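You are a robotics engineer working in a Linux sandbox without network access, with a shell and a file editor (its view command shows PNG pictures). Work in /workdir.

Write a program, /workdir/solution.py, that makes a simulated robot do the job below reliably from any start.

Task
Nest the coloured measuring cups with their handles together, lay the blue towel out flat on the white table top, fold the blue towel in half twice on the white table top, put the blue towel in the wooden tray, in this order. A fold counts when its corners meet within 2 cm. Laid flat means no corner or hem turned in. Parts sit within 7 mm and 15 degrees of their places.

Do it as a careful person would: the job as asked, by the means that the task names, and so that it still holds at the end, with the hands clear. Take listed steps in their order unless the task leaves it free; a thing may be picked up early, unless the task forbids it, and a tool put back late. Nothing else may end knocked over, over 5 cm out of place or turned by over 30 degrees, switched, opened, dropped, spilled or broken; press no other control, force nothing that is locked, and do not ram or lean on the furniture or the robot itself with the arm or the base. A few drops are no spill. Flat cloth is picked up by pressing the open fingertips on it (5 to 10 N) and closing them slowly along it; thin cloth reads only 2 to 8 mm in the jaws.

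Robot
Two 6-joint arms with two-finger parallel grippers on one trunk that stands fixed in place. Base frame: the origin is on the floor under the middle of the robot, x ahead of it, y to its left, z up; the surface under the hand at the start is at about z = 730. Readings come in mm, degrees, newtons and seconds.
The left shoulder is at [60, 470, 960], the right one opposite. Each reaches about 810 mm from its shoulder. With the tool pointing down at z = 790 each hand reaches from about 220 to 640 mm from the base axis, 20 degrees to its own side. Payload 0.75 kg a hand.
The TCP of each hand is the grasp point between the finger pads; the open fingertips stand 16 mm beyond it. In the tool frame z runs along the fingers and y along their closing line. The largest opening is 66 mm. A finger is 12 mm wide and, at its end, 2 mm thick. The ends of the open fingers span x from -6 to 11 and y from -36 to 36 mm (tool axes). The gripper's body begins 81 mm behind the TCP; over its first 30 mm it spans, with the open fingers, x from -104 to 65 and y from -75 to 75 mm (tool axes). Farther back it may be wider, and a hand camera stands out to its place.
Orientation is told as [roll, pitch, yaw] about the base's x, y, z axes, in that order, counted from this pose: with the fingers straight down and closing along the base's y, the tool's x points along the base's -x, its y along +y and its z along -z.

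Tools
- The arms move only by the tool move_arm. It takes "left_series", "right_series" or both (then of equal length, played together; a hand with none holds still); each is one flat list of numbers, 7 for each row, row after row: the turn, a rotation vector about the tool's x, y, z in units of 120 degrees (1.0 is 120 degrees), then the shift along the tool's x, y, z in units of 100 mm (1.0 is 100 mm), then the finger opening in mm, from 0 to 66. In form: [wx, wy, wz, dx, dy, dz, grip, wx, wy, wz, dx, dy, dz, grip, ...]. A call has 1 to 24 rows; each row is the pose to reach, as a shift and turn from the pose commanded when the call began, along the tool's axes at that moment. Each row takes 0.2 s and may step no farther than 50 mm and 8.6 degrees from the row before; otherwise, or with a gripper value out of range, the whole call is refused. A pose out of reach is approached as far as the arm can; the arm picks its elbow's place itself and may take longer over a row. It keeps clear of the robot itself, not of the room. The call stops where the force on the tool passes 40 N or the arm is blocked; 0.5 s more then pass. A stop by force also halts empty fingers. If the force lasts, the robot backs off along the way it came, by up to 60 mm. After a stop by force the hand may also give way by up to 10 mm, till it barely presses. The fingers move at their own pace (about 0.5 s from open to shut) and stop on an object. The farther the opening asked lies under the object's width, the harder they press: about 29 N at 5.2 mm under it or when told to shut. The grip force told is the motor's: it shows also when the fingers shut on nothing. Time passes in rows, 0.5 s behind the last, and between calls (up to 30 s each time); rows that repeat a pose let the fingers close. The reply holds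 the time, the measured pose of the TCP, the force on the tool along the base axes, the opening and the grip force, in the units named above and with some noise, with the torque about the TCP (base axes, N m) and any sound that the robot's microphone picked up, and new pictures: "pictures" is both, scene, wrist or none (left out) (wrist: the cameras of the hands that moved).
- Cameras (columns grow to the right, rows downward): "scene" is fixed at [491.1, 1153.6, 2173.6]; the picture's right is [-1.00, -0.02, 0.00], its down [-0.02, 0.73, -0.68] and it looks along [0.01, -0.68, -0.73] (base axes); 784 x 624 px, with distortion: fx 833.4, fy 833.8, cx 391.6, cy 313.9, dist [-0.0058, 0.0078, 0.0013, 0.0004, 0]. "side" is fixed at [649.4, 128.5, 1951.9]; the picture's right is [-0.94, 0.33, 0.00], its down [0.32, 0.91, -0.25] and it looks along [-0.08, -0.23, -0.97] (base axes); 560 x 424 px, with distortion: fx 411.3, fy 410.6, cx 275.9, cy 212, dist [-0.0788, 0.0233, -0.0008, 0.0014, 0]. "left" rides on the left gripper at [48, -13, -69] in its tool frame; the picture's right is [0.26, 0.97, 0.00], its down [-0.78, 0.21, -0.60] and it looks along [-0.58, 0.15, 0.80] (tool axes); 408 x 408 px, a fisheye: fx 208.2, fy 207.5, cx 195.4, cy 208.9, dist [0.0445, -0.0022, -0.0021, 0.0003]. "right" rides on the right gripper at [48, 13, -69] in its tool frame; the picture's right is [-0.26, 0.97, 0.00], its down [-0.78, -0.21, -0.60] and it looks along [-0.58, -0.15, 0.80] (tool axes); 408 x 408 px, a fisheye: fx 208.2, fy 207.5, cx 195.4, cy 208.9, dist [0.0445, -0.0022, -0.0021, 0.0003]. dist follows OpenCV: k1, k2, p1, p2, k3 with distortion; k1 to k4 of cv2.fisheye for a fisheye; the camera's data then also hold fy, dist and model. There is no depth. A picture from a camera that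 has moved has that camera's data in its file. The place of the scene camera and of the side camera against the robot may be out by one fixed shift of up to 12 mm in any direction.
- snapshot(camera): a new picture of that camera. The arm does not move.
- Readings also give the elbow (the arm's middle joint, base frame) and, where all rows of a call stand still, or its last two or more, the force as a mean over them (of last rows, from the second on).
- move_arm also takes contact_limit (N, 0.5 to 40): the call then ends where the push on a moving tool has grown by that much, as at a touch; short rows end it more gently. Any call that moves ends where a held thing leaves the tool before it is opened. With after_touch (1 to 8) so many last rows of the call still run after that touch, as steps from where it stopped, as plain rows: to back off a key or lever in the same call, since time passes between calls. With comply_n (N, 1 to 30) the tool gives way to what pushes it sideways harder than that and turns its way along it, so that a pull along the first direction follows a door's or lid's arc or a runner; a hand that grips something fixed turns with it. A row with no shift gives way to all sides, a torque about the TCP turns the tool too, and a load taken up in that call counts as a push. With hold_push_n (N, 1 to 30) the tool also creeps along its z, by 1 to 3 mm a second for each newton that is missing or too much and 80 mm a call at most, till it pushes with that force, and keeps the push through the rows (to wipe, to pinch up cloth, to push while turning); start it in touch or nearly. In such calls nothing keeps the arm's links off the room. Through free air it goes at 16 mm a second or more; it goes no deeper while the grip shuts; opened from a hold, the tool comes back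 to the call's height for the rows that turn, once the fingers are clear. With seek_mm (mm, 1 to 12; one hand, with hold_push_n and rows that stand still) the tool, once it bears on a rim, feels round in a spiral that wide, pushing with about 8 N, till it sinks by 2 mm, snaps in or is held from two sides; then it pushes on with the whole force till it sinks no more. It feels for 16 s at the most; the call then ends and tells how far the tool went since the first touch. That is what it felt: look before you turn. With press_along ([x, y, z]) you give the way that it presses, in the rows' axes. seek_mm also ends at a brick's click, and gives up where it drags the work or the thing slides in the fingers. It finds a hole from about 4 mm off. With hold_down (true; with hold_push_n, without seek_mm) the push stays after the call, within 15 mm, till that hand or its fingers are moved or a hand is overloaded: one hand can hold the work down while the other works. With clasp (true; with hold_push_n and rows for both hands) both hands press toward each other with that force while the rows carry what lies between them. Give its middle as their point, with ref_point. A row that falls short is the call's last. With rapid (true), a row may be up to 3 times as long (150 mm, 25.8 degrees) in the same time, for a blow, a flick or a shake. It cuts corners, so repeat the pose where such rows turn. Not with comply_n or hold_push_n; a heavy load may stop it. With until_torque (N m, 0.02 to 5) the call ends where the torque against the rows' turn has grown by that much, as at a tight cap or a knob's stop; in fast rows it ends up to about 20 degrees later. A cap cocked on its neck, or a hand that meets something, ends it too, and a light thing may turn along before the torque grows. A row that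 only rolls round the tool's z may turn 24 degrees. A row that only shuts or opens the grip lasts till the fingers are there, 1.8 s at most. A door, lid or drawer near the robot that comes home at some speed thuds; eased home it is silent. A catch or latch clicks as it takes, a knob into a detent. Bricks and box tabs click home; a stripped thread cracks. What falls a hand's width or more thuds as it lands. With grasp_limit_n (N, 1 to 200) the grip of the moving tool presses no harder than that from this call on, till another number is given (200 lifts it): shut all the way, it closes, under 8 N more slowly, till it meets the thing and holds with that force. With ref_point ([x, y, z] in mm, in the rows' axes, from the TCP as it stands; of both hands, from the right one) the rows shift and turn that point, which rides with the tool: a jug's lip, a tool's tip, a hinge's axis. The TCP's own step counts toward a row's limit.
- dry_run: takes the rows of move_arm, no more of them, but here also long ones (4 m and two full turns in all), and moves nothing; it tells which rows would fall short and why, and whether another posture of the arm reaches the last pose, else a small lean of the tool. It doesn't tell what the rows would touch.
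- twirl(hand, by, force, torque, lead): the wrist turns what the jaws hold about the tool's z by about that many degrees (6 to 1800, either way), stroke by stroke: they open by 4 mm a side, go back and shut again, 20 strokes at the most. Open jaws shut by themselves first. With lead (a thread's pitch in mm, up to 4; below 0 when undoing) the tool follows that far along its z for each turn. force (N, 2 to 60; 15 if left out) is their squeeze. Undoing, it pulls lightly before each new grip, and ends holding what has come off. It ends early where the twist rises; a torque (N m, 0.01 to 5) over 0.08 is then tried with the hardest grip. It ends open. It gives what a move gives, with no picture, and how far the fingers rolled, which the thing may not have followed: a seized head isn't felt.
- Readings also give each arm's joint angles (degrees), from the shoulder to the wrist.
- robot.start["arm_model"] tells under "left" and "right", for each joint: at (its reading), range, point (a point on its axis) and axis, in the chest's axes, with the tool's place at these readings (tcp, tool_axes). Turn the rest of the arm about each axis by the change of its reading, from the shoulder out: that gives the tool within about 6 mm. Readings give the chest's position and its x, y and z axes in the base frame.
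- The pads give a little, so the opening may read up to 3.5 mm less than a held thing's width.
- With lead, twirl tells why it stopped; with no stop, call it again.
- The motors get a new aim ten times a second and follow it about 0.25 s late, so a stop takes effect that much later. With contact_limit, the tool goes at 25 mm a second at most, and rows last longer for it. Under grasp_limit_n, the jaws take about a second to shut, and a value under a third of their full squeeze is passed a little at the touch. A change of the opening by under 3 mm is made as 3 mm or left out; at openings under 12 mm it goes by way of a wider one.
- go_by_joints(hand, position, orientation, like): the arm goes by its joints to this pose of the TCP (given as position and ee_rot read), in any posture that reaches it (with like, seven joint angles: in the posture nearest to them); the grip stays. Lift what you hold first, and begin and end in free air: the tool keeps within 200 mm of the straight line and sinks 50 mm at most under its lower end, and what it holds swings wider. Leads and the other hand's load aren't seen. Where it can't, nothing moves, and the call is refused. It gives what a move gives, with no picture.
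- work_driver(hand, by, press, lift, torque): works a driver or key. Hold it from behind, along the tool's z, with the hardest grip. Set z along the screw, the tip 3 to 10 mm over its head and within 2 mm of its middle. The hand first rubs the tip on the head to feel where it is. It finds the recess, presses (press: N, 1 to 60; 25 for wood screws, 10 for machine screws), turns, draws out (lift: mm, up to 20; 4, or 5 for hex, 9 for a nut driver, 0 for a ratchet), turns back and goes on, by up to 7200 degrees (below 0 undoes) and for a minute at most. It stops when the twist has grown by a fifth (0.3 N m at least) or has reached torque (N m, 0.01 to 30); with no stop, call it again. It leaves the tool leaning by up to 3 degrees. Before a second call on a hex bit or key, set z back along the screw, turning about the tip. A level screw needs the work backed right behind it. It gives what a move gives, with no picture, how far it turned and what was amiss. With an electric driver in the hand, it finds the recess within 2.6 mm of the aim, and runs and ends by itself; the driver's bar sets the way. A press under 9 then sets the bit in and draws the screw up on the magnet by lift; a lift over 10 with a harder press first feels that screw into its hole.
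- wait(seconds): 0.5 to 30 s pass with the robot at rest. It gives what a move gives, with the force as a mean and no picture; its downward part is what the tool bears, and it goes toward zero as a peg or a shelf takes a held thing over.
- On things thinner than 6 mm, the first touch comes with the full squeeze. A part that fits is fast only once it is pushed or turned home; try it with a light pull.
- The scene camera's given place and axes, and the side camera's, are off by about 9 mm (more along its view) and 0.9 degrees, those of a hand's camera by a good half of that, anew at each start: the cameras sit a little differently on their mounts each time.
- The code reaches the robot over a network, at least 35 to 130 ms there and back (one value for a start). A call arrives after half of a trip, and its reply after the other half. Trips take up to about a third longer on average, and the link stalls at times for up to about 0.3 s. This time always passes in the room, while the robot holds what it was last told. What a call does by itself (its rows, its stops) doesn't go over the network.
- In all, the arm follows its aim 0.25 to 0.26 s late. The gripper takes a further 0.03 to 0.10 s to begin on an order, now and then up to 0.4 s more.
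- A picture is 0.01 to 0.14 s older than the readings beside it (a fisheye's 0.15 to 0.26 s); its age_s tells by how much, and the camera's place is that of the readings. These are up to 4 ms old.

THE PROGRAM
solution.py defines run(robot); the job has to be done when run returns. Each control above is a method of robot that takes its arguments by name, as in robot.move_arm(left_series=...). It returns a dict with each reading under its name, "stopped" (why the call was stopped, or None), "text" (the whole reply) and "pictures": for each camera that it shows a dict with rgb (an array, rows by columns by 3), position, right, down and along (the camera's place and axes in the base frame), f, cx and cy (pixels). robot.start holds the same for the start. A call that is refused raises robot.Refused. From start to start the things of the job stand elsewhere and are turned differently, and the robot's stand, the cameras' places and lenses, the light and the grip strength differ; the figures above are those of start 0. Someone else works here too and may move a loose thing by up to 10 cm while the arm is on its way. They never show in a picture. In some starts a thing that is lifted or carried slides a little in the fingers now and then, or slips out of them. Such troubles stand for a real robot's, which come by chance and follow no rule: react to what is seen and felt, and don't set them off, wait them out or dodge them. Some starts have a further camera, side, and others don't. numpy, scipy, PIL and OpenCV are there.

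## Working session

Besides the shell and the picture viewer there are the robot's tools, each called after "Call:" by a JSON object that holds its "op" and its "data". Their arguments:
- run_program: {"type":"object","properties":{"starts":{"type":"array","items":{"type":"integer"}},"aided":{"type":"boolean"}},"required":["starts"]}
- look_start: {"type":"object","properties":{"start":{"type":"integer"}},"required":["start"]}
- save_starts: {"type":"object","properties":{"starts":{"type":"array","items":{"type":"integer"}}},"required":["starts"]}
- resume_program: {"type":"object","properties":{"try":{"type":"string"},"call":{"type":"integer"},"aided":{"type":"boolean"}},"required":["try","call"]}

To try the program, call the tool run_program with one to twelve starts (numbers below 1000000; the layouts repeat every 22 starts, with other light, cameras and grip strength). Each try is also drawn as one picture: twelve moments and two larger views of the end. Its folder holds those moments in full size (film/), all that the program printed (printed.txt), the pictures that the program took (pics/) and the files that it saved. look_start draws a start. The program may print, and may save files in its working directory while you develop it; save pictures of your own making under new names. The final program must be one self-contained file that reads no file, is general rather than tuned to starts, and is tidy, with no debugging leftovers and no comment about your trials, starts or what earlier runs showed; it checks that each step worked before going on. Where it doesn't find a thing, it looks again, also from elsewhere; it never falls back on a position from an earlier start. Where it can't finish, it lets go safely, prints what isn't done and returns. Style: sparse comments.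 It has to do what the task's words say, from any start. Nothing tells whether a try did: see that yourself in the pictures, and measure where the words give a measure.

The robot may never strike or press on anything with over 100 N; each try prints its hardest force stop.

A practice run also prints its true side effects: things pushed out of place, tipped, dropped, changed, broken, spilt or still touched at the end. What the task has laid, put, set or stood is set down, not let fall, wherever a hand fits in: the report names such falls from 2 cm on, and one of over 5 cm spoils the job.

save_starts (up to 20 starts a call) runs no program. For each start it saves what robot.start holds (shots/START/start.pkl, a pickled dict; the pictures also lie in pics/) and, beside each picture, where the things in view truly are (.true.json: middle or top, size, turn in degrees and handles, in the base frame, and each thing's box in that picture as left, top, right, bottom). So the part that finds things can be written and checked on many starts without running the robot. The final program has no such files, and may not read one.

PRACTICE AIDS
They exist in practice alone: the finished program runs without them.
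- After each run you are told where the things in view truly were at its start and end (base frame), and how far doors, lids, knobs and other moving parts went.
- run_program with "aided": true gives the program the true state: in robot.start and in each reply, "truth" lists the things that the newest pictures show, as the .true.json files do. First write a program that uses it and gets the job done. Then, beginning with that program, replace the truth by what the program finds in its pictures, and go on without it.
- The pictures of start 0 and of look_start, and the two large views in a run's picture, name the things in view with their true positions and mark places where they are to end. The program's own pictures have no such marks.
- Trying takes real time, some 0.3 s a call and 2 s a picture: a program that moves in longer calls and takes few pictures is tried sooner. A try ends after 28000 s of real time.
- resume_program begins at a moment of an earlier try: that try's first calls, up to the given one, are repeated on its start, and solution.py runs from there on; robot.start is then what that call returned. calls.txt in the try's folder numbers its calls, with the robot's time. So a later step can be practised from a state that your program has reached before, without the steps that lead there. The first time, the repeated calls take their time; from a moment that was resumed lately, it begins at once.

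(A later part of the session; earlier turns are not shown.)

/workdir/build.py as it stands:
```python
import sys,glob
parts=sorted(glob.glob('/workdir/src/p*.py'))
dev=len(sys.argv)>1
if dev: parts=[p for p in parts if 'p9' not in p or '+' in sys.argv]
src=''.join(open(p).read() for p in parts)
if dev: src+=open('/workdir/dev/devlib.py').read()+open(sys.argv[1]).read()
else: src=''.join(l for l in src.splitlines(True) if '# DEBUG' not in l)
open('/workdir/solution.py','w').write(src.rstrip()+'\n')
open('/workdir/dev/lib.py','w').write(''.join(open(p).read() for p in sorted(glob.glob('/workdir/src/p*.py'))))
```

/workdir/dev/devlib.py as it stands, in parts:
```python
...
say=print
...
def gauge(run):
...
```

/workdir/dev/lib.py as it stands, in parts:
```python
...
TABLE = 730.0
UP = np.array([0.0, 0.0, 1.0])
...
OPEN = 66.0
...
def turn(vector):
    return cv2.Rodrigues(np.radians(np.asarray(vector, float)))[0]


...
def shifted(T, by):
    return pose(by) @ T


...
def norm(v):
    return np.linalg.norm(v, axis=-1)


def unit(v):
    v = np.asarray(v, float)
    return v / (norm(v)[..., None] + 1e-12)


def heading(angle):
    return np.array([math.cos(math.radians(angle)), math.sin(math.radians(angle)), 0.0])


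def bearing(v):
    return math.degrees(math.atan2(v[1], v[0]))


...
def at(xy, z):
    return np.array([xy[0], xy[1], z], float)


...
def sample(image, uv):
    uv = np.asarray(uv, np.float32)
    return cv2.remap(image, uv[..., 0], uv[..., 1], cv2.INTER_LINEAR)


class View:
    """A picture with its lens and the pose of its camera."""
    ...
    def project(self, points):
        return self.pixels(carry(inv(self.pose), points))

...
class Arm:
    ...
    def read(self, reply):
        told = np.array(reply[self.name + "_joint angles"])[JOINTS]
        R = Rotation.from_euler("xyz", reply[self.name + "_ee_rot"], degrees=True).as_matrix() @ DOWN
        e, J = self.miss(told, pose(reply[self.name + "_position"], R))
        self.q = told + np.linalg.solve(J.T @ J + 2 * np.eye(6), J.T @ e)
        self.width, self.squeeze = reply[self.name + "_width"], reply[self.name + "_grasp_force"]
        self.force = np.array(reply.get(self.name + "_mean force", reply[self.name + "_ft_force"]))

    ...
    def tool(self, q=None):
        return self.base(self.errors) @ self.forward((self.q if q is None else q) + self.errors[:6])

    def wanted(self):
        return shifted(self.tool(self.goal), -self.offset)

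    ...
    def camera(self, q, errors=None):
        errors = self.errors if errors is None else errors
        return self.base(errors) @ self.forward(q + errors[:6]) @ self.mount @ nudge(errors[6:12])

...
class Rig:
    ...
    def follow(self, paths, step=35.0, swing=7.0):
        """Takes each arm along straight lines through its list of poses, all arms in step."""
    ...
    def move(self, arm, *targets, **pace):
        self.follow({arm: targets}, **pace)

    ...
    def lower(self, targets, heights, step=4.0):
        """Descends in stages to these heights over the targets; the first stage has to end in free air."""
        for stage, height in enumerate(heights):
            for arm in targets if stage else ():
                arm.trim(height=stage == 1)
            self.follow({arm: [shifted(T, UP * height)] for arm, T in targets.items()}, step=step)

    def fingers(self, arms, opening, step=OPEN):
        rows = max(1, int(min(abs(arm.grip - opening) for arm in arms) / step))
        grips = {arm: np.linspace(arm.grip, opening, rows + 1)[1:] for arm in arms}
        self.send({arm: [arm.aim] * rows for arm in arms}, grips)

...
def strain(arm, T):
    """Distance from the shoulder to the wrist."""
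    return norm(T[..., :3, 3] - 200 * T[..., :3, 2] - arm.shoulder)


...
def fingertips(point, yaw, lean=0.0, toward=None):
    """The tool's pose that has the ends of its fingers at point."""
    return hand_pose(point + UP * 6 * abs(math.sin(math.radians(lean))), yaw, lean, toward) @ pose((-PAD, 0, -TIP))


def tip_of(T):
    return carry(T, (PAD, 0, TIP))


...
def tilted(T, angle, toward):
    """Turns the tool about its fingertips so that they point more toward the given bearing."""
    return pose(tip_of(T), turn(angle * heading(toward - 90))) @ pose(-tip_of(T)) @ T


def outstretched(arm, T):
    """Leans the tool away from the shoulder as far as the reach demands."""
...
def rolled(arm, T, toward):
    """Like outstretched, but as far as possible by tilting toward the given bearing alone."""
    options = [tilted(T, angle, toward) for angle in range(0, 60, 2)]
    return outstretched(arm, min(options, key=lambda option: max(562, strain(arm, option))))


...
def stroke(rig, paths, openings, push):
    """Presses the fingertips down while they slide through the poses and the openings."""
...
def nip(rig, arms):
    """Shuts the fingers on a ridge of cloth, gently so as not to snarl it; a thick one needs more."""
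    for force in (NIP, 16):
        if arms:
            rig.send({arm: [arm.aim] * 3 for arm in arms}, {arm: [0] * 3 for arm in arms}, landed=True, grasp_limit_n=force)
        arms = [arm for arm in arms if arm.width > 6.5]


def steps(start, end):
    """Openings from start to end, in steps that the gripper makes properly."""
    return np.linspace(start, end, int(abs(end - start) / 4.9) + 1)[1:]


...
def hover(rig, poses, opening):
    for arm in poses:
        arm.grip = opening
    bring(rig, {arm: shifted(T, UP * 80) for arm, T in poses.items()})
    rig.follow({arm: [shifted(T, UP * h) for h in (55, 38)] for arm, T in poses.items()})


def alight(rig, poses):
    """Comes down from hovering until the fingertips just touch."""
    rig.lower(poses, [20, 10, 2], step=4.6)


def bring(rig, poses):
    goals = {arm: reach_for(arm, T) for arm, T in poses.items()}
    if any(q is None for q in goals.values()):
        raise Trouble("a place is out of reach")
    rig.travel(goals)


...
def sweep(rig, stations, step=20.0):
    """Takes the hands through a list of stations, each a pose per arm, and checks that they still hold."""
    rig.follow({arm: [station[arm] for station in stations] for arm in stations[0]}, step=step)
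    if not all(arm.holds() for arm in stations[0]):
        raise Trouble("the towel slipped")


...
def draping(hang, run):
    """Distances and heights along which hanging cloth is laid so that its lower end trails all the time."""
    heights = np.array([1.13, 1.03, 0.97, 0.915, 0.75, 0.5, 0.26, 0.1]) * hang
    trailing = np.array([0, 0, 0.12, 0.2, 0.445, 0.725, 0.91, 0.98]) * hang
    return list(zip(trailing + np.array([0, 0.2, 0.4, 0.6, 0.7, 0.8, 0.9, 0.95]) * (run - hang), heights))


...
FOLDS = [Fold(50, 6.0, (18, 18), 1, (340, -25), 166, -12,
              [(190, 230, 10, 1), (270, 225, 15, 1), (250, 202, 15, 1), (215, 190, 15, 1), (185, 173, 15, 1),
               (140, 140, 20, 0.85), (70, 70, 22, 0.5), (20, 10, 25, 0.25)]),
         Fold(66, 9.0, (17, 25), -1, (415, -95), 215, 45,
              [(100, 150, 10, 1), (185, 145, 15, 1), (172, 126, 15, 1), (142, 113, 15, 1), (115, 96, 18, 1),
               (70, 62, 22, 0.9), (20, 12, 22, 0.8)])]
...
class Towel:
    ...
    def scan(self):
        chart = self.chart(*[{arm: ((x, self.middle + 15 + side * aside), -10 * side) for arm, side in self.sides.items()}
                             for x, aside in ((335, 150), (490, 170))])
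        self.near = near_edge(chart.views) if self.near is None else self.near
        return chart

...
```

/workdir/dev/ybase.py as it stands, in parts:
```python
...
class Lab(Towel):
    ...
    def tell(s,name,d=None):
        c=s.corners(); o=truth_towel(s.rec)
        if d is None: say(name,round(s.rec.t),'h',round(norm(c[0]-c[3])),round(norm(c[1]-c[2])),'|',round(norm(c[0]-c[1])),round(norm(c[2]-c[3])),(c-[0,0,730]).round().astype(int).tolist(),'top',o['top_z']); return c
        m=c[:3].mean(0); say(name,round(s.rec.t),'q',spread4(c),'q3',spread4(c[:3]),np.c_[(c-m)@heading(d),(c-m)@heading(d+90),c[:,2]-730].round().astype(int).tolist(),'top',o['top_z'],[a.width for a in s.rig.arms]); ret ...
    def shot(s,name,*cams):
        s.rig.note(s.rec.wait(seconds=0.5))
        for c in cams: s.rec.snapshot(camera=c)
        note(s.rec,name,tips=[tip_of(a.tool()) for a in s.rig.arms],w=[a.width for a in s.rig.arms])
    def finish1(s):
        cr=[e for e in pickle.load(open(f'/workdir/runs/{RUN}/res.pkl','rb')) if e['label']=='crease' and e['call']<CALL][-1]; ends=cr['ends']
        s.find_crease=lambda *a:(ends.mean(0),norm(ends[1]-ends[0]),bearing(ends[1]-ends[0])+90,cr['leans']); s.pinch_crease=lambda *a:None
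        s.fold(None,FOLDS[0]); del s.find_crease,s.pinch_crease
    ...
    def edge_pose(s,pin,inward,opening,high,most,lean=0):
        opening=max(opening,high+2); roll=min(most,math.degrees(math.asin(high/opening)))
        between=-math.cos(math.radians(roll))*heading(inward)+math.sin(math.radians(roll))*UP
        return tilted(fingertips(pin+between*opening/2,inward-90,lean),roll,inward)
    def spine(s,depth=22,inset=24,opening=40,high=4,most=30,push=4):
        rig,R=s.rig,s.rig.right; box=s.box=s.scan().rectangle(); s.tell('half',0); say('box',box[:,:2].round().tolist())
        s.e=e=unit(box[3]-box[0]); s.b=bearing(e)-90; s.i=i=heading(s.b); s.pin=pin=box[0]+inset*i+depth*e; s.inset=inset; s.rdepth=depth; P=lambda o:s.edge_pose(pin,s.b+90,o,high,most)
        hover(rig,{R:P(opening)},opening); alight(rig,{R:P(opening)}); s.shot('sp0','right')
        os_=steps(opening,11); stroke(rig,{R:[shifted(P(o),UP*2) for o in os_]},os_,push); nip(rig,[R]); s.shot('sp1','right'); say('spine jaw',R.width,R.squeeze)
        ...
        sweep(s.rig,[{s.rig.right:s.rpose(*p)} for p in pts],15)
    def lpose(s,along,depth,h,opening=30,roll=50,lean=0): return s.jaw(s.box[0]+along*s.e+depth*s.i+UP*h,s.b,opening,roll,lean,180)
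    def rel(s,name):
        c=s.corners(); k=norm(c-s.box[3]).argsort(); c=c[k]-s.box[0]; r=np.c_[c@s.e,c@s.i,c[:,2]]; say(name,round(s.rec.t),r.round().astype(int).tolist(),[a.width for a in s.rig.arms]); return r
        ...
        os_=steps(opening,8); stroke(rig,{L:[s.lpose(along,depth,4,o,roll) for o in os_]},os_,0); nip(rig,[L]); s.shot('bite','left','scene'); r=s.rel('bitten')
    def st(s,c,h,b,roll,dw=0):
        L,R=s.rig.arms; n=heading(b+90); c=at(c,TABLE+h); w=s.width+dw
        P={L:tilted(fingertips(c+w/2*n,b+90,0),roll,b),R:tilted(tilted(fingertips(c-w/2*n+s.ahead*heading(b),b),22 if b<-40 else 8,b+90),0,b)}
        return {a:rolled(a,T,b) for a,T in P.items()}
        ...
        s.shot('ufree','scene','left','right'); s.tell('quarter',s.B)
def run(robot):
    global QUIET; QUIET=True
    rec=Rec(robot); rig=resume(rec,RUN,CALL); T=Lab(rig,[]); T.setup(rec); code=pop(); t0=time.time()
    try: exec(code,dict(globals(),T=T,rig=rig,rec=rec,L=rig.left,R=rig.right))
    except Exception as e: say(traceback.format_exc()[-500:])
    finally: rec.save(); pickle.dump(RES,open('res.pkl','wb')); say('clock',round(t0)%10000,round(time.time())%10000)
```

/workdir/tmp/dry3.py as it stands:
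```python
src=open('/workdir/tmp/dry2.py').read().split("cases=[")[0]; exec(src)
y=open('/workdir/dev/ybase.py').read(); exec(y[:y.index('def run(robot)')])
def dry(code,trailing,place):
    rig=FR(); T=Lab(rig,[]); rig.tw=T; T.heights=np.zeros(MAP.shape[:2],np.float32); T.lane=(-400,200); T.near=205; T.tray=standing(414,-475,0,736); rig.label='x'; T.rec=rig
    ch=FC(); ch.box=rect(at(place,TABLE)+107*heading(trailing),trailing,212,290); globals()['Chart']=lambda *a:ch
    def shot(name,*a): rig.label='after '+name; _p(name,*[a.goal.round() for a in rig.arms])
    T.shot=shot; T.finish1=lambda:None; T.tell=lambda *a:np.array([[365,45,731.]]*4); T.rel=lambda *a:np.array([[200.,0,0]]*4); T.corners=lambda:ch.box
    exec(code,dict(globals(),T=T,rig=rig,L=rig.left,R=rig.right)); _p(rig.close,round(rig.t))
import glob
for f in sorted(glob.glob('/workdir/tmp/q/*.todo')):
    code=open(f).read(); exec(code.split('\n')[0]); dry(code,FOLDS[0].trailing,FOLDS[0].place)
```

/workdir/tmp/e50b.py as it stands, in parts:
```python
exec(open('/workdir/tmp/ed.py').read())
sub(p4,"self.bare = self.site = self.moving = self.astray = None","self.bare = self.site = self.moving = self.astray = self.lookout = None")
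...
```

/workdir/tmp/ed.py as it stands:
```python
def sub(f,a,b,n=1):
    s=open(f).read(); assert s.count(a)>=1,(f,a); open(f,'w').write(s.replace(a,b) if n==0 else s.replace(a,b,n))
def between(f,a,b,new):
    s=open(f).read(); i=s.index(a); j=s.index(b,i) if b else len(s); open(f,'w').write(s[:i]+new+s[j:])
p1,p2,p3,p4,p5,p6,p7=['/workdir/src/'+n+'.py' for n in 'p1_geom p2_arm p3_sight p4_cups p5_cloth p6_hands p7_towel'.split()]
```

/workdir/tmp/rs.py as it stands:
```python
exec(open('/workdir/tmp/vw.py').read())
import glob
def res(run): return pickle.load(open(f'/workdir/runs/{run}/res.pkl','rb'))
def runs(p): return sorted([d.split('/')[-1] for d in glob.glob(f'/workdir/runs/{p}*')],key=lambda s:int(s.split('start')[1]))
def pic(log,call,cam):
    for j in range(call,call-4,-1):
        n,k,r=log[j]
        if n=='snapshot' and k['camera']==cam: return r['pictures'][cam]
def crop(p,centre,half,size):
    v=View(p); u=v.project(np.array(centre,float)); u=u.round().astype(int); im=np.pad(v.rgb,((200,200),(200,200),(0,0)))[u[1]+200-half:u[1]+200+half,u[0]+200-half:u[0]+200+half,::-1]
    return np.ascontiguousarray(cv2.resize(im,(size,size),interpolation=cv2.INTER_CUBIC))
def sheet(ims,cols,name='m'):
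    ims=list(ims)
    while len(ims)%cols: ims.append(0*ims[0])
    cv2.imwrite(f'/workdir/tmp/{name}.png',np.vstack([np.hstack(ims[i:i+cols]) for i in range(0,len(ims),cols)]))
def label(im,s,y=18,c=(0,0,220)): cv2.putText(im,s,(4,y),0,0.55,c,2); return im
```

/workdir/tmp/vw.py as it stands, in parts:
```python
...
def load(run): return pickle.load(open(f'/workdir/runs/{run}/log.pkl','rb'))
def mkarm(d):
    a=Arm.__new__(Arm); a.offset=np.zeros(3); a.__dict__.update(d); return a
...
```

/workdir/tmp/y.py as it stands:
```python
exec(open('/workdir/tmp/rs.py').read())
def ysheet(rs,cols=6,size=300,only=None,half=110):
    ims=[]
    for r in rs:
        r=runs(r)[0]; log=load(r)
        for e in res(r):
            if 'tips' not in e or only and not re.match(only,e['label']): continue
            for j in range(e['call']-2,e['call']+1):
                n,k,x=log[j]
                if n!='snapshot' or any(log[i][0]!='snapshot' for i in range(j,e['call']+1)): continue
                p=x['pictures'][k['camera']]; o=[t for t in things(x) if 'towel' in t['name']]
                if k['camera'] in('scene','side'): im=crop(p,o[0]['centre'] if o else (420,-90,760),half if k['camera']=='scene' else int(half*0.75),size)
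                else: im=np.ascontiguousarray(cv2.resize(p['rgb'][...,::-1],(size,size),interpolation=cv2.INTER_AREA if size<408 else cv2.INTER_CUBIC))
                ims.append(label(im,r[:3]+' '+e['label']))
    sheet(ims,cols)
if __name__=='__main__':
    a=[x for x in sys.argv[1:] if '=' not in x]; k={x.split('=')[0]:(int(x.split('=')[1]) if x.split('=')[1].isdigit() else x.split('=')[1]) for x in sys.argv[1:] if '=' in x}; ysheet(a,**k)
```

View /workdir/tmp/m.png

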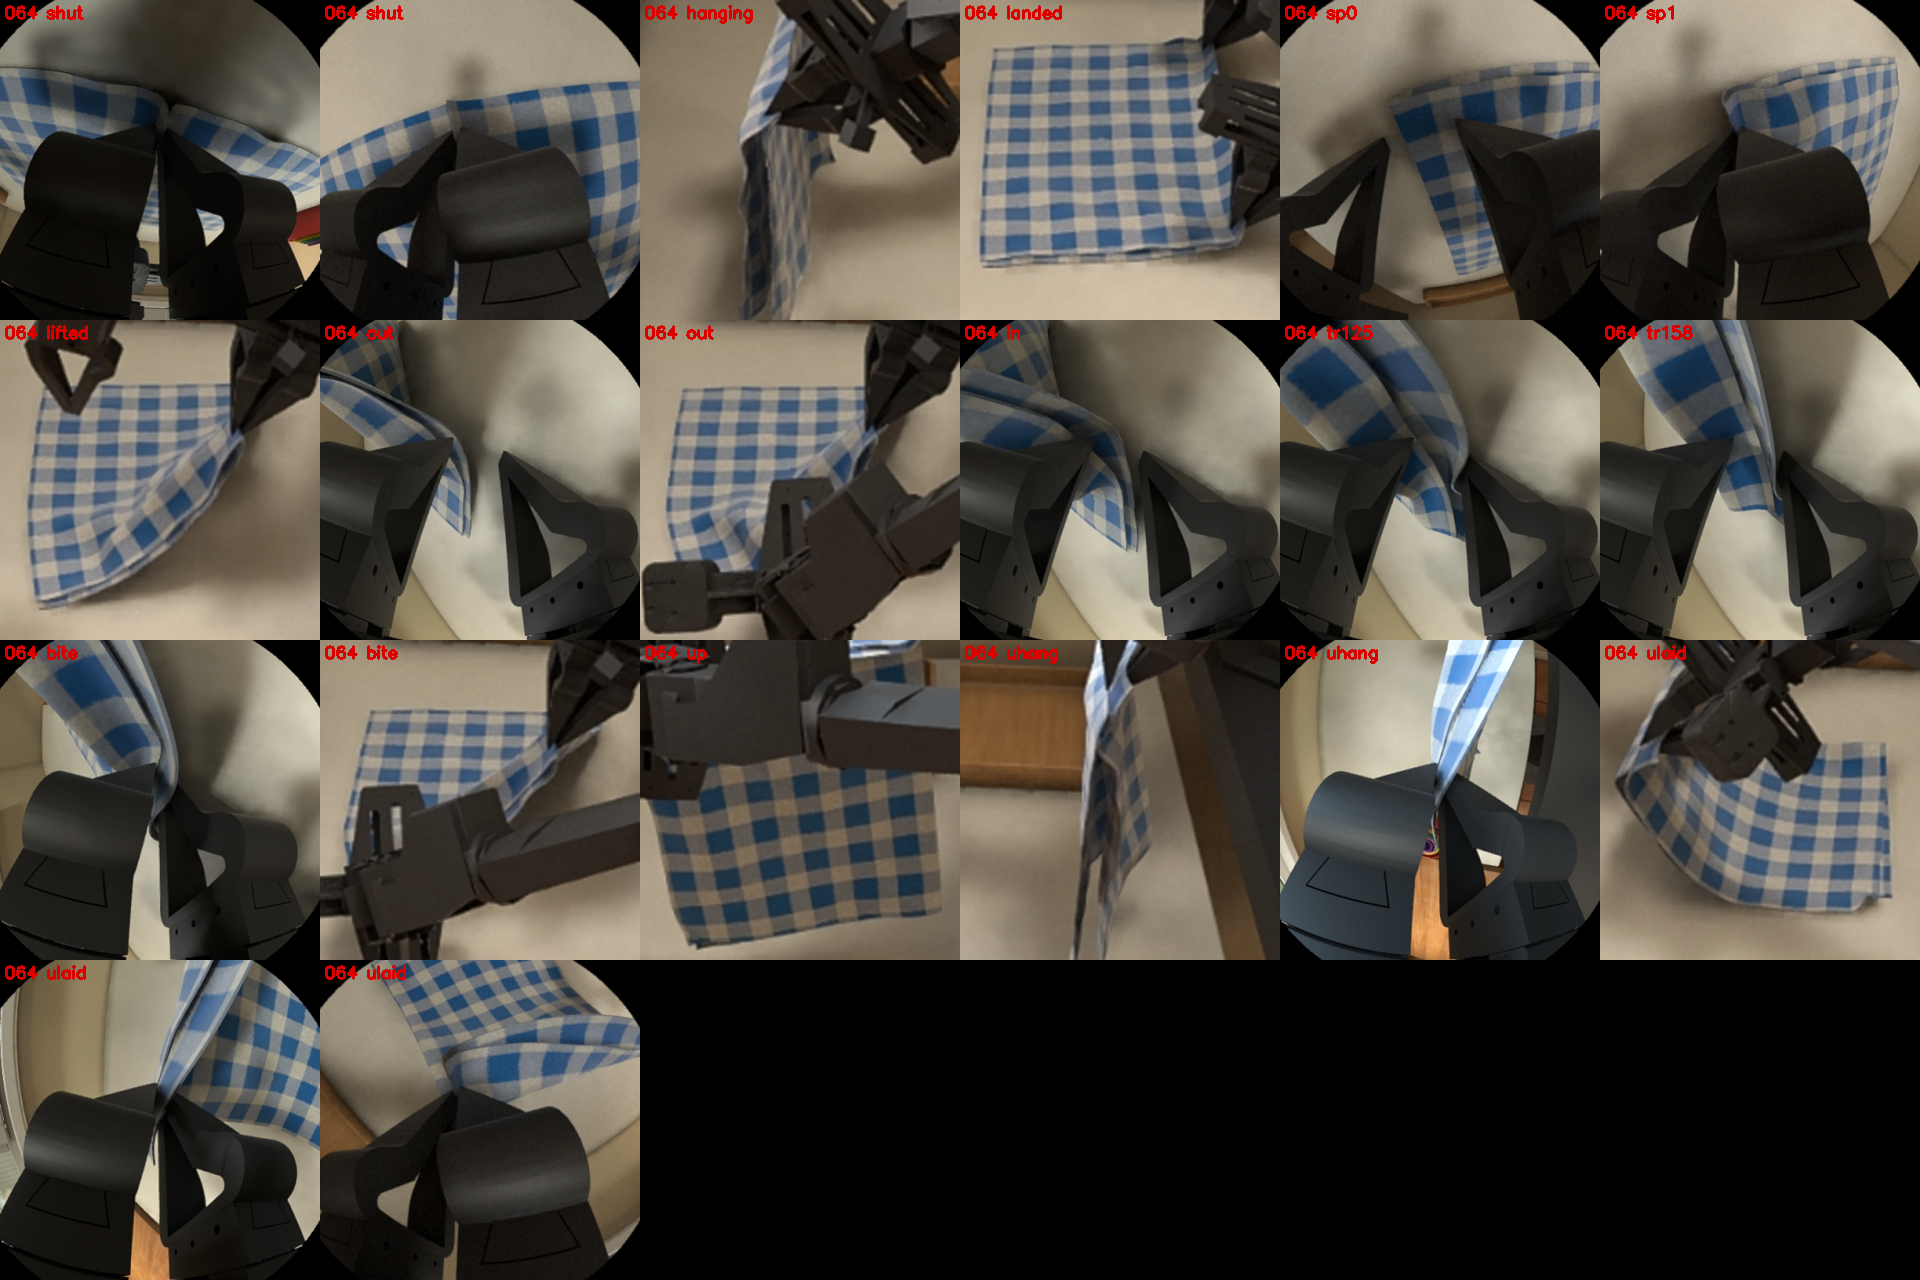

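```bash
cd /workdir; cat > tmp/sec.py <<'E'
exec(open('/workdir/tmp/rs.py').read())
def sections(run,labels,A,C,alongs):
    r=runs(run)[0]; log=load(r); G=gauge('055_start72'); e=unit(at(C,0)-at(A,0)); i=heading(bearing(e)-90); ims=[]
    V=[]
    for x in res(r):
        if x['label'] in labels:
            for j in range(x['call']-2,x['call']+1):
                n,k,p=log[j]
                if n!='snapshot': continue
                v=View(p['pictures'][k['camera']])
                if k['camera'] in('left','right'): a=mkarm(p['arms'][k['camera']=='right']); v.pose=a.camera(a.q)
                else: v.pose=G@v.pose
                V.append((x['label']+k['camera'][0],v))
    u,z=np.meshgrid(np.arange(-40,110,0.5),np.arange(110,-10,-0.5))
    for name,v in V:
        for s in alongs:
            P=at(A,TABLE)+s*e+u[...,None]*i+z[...,None]*UP; im=np.ascontiguousarray(sample(v.rgb,v.project(P))[...,::-1])
            for g in range(-40,110,20): cv2.line(im,((g+40)*2,0),((g+40)*2,240),(0,0,255) if g==0 else (0,200,0),1)
            for g in range(0,110,20): cv2.line(im,(0,(110-g)*2),(300,(110-g)*2),(0,0,255) if g==0 else (0,200,0),1)
            ims.append(label(im,f'{name} {s}'))
    sheet(ims,len(alongs))
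if __name__=='__main__': sections('064',('out','in'),(349,20),(562,42),(70,92,125,150,175))
E
python3 tmp/sec.py
```

```text
(no output)
```

View /workdir/tmp/m.png

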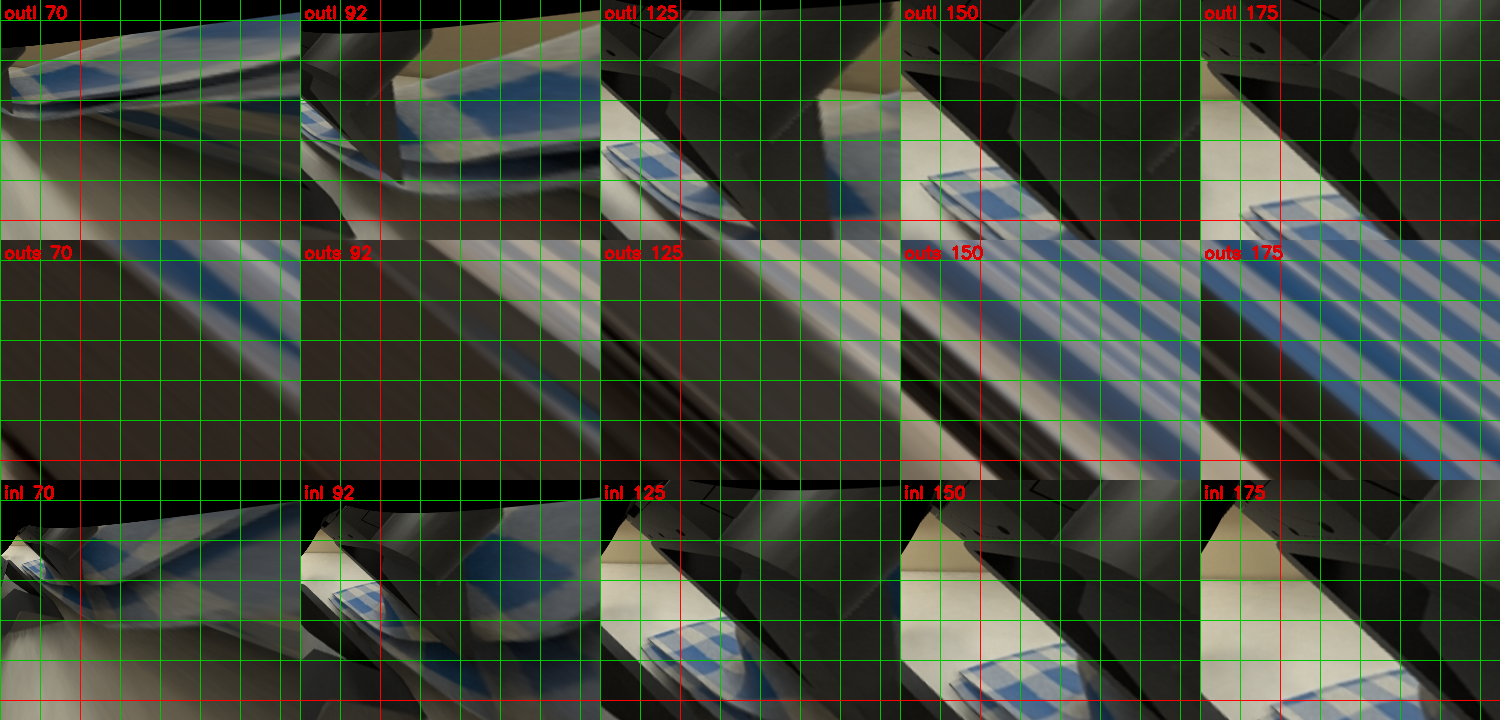

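```bash
cd /workdir; python3 tmp/y.py 064 cols=4 size=480 half=70 'only=lifted|out|in|tr|bite'
```

```text
(no output)
```

View /workdir/tmp/m.png

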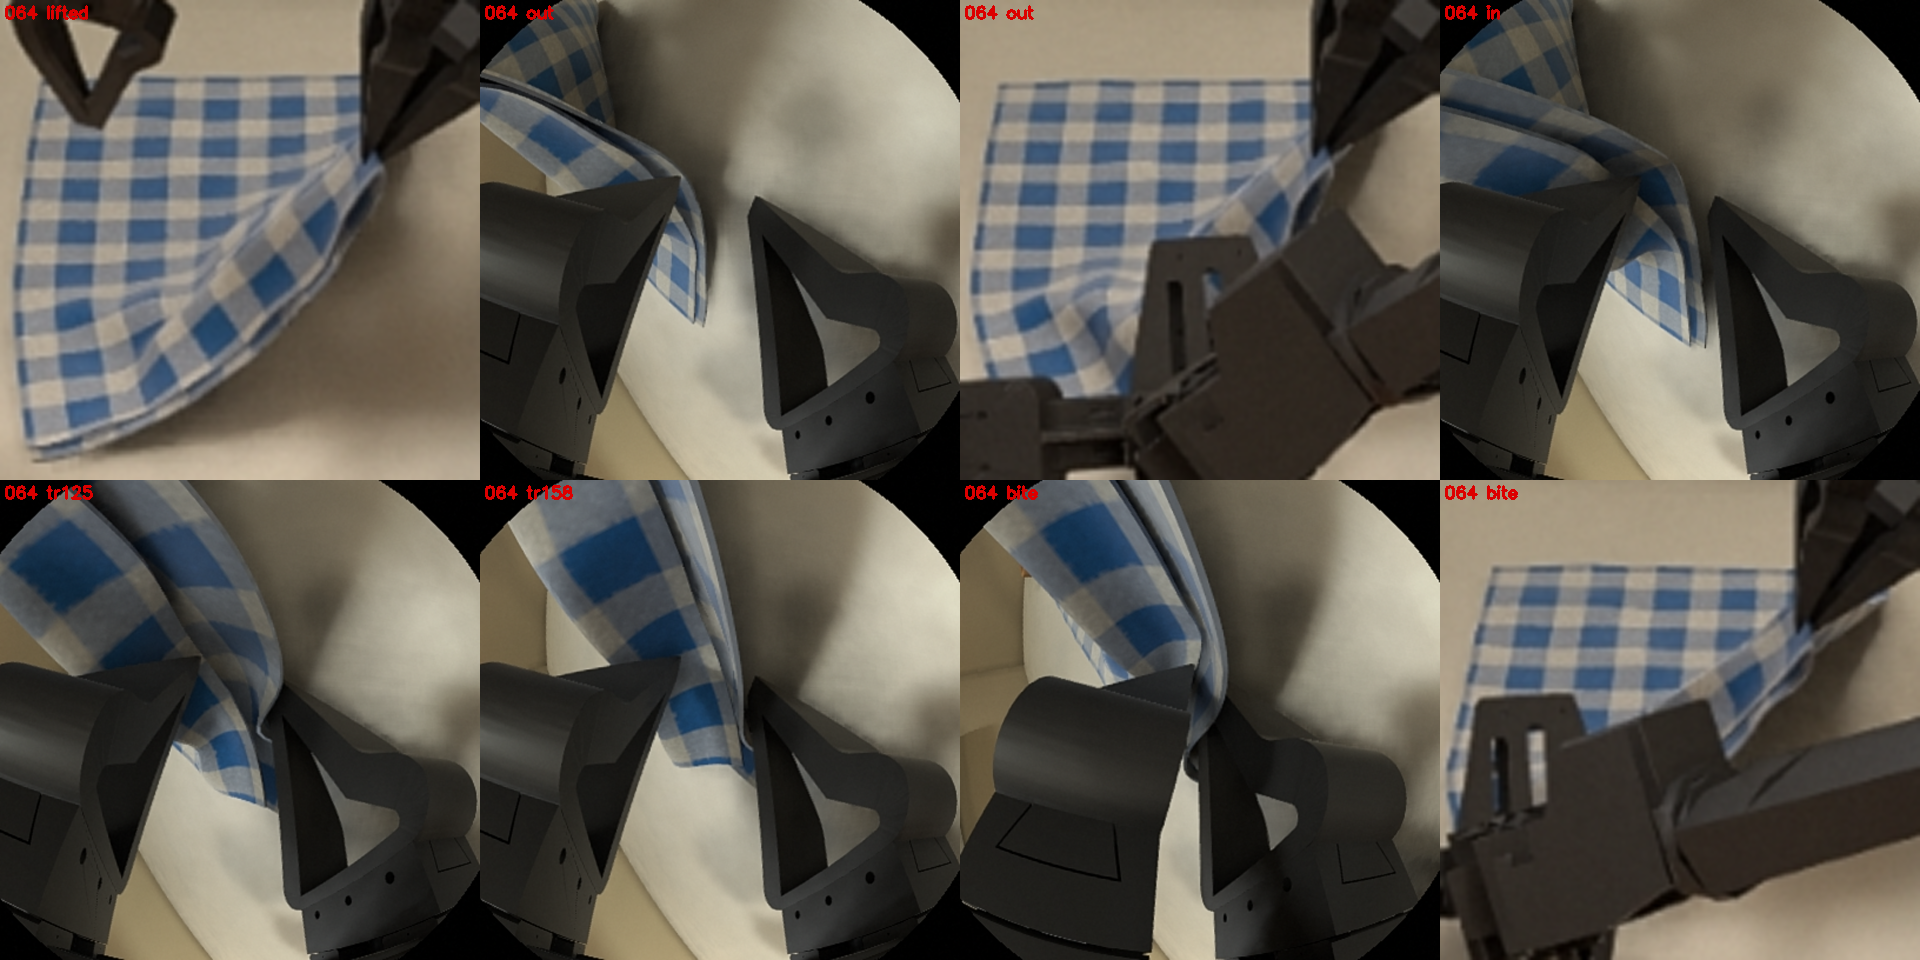

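```bash
cd /workdir; python3 - <<'E'
exec(open('/workdir/tmp/ed.py').read())
f='/workdir/dev/ybase.py'
sub(f,"s.b,opening,roll,lean,180)\n    def rel","s.b,opening,roll,lean,0)\n    def rel")
between(f,"    def st(s,","def run(robot):",'''    def page(s,*phis):
        C,B=s.box[3],s.box[1]; ax=unit(B-C); R=s.rig.right
        P=lambda f:C+turn(-f*ax)@(s.pin-C)+UP*3
        if P(30)[2]<TABLE: ax=-ax
        sweep(s.rig,[{R:outstretched(R,tilted(fingertips(P(f),s.b),22,s.b+90))} for f in phis],15)
    def underlay(s,back=35,depth=26,roll=35,phi=70):
        rig,L=s.rig,s.rig.left; along=norm(s.box[3]-s.box[0])-back; s.page(5,25,45,phi); s.shot('page','scene'); s.rel('page')
        P=lambda d,h,o=OPEN:s.lpose(along,d,h,o,roll); L.grip=OPEN
        bring(rig,{L:P(-40,85)}); rig.move(L,P(-22,50)); rig.lower({L:P(-12,3)},[22,10,1]); s.shot('out','left'); rig.move(L,P(depth,3),step=6); s.shot('in','left'); s.rel('in')
        s.page(50,30); s.shot('back','left'); s.rel('back')
        os_=steps(OPEN,8); stroke(rig,{L:[P(depth,4,o) for o in os_]},os_,0); nip(rig,[L]); s.shot('bite','left','scene'); s.rel('bitten')
    def tent(s,back=30,depth=40,push=6):
        rig,L=s.rig,s.rig.left; pin=s.box[3]-back*s.e+depth*s.i
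        for lean in range(0,-46,-3):
            P=lambda o:s.edge_pose(pin,s.b,o,4,20,lean)
            if max(strain(L,P(o)) for o in(66,11))<565: break
        hover(rig,{L:P(OPEN)},OPEN); alight(rig,{L:P(OPEN)}); os_=steps(OPEN,11); stroke(rig,{L:[shifted(P(o),UP*2) for o in os_]},os_,push); nip(rig,[L]); s.shot('bite','left','scene'); s.rel('bitten')
    def st(s,c,h,b,roll,dw=0):
        L,R=s.rig.arms; n=heading(b+90); c=at(c,TABLE+h); w=s.width+dw
        P={L:tilted(fingertips(c+w/2*n,b-90,12*heading(b)[0]),roll,b),R:tilted(fingertips(c-w/2*n+s.ahead*heading(b),b),22 if b<-40 else 15,b+90)}
        return {a:rolled(a,T,b) if b>-40 else outstretched(a,T) for a,T in P.items()}
    def udrape(s,width=170,o=(305,-65),B=0,ahead=0,depth=25):
        rig=s.rig; s.width,s.ahead,s.B=width,ahead,B; m=(tip_of(rig.left.wanted())+tip_of(rig.right.wanted()))/2; d=s.i-0.8*s.e; hang=292-depth+4; o=at(o,TABLE); D=heading(B)
        sweep(rig,[s.st(m+x*d,h,s.b+db,r,dw) for x,h,r,dw,db in((5,95,30,-8,3),(25,180,20,-3,15),(40,hang+30,10,0,35))])
        sweep(rig,[s.st(o+50*D,hang+45,B-25,10),s.st(o,hang+40,B,10)],14); s.shot('uhang','scene','left'); s.tell('uhang',B); say('span',norm(tip_of(rig.left.tool())-tip_of(rig.right.tool())),[a.force for a in rig.arms])
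        path=draping(hang,hang+35)[:6]
        sweep(rig,[s.st(o+x*D,h,B,10) for x,h in path],15); s.shot('ulaid','scene','left','right'); c=s.tell('ulaid',B)
        low=c[c[:,2]<760]; say('low',low.round().tolist(),'hands',[tip_of(a.tool()).round() for a in rig.arms]); s.low=low[low[:,2].argmin()]
    def uclose(s,back=22,aside=35,roll=35,high=7):
        rig=s.rig; B=s.B; D=heading(B); p=s.low+back*D-(aside+s.width/2)*heading(B+90)
        sweep(rig,[s.st(p+x*D,h,B,r) for x,h,r in((146-back,105,roll/2),(55,66,roll),(12,high+25,roll),(0,high+13,roll))],12)
        s.end=s.st(p,high,B,roll); rig.lower(s.end,[6,1]); s.shot('uclosed','scene','left','right'); s.tell('closed',B)
    def uopen(s):
        rig=s.rig; L,R=rig.arms; T=s.end; rig.follow({a:[shifted(T[a],UP*4)] for a in rig.arms}); rig.fingers(rig.arms,14)
        rig.follow({L:[shifted(T[L],UP*h-x*heading(s.B)) for x,h in((25,10),(40,30),(40,70))],R:[shifted(T[R],UP*h-x*heading(s.B+90)) for x,h in((18,14),(30,35),(34,70))]},step=10)
        s.shot('ufree','scene','left','right'); s.tell('quarter',s.B)
    def udrop(s):
        rig=s.rig; L,R=rig.arms; T=s.end; rig.fingers([L],OPEN); s.shot('udrop','left'); s.tell('dropped',s.B); rig.fingers([R],14)
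        rig.follow({L:[shifted(T[L],UP*h) for h in(12,30,70)],R:[shifted(T[R],UP*h-x*heading(s.B+90)) for x,h in((18,14),(30,35),(34,70))]},step=10)
        s.shot('ufree','scene','left','right'); s.tell('quarter',s.B)
''')
E
cat > tmp/q/11.todo <<'E'
FOLDS[0].trailing=8; FOLDS[0].place=(350,-135)
T.finish1(); T.spine(inset=20); T.underlay(); T.udrape(); T.uclose(); T.uopen(); T.scan()
E
cat > tmp/q/12.todo <<'E'
FOLDS[0].trailing=8; FOLDS[0].place=(350,-135)
T.finish1(); T.spine(inset=32); T.tent(); T.udrape(width=175,depth=40); T.uclose(back=34,aside=30,roll=10,high=14); T.udrop(); T.scan()
E
sed -i 's/365,45,731/352,50,731/' tmp/dry3.py; python3 tmp/dry3.py; python3 build.py dev/ybase.py
```

```text
box [[331.0, 9.0], [371.0, -278.0], [581.0, -249.0], [541.0, 38.0]]
sp0 [40. 34. 56.  3. 74. 34.] [ 59.  49.  73.  -2.  53. 143.]
sp1 [40. 34. 56.  3. 74. 34.] [ 63.  47.  81. -23.  41. 162.]
spine jaw 3 8
page [40. 34. 56.  3. 74. 34.] [ 52.  35.  76. -15.  54. 141.]
out [  37.   55.   65.   41.   38. -158.] [ 52.  35.  76. -15.  54. 141.]
in [  39.   62.   52.   36.   42. -149.] [ 52.  35.  76. -15.  54. 141.]
back [  39.   62.   52.   36.   42. -149.] [ 61.  39.  81. -20.  48. 155.]
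bite [  38.   59.   60.   40.   38. -156.] [ 61.  39.  81. -20.  48. 155.]
uhang [ 63.  10.  83.  -2.  57. -23.] [ 44.  -8. 104.  18.  60.  37.]
span 170.00461103262728 [array([-5.1,  7.2, -1.9]), array([ 2.2,  1.4, -2.4])]
ulaid [ 47.  46.  58. -13.  47. -35.] [28. 43. 60. 18. 70. 22.]
low [[352.0, 50.0, 731.0], [352.0, 50.0, 731.0], [352.0, 50.0, 731.0], [352.0, 50.0, 731.0]] hands [array([529.,  20., 867.]), array([ 529., -150.,  865.])]
uclosed [ 64.  44.  94. -60.  27.  27.] [ 38.  34. 106.  27.  31.  17.]
ufree [ 69.  33.  99. -51.  33.  20.] [ 34.  22. 111.  23.  40.  18.]
{'x': 77, 'after sp0': 101, 'after sp1': 50, 'after page': 16, 'after out': 24, 'after in': 13, 'after back': 10, 'after bite': 27, 'after uhang': 43, 'after ulaid': 38, 'after uclosed': 53, 'after ufree': 78} 72
box [[331.0, 9.0], [371.0, -278.0], [581.0, -249.0], [541.0, 38.0]]
sp0 [40. 34. 56.  3. 74. 34.] [ 59.  48.  77.  -2.  51. 142.]
sp1 [40. 34. 56.  3. 74. 34.] [ 63.  45.  85. -24.  40. 162.]
spine jaw 3 8
bite [ 50.  58.  64. -31.  28. -87.] [ 63.  45.  85. -24.  40. 162.]
     ! after bite left tip [523.  -7. 786.] wrist [417.  62. 959.] q [  48.   52.   66.  -16.   27. -102.] step 16 touch False
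uhang [ 62.  11.  84.  -2.  57. -24.] [ 44.  -7. 105.  18.  60.  37.]
span 175.0044687555742 [array([-5.1,  7.2, -1.9]), array([ 2.2,  1.4, -2.4])]
ulaid [ 47.  46.  58.  -9.  49. -37.] [28. 41. 65. 18. 66. 22.]
low [[352.0, 50.0, 731.0], [352.0, 50.0, 731.0], [352.0, 50.0, 731.0], [352.0, 50.0, 731.0]] hands [array([519.,  23., 859.]), array([ 519., -153.,  858.])]
uclosed [ 54.  45.  81.   1.  37. -32.] [ 37.  34. 104.  25.  34.  18.]
udrop [ 54.  45.  81.   1.  37. -32.] [ 37.  34. 104.  25.  34.  18.]
ufree [ 54.  38.  80.   1.  45. -33.] [ 33.  22. 108.  23.  42.  18.]
{'x': 84, 'after sp0': 108, 'after sp1': 0, 'after bite': 0, 'after uhang': 44, 'after ulaid': 42, 'after uclosed': 44, 'after udrop': 43, 'after ufree': 71} 62
```

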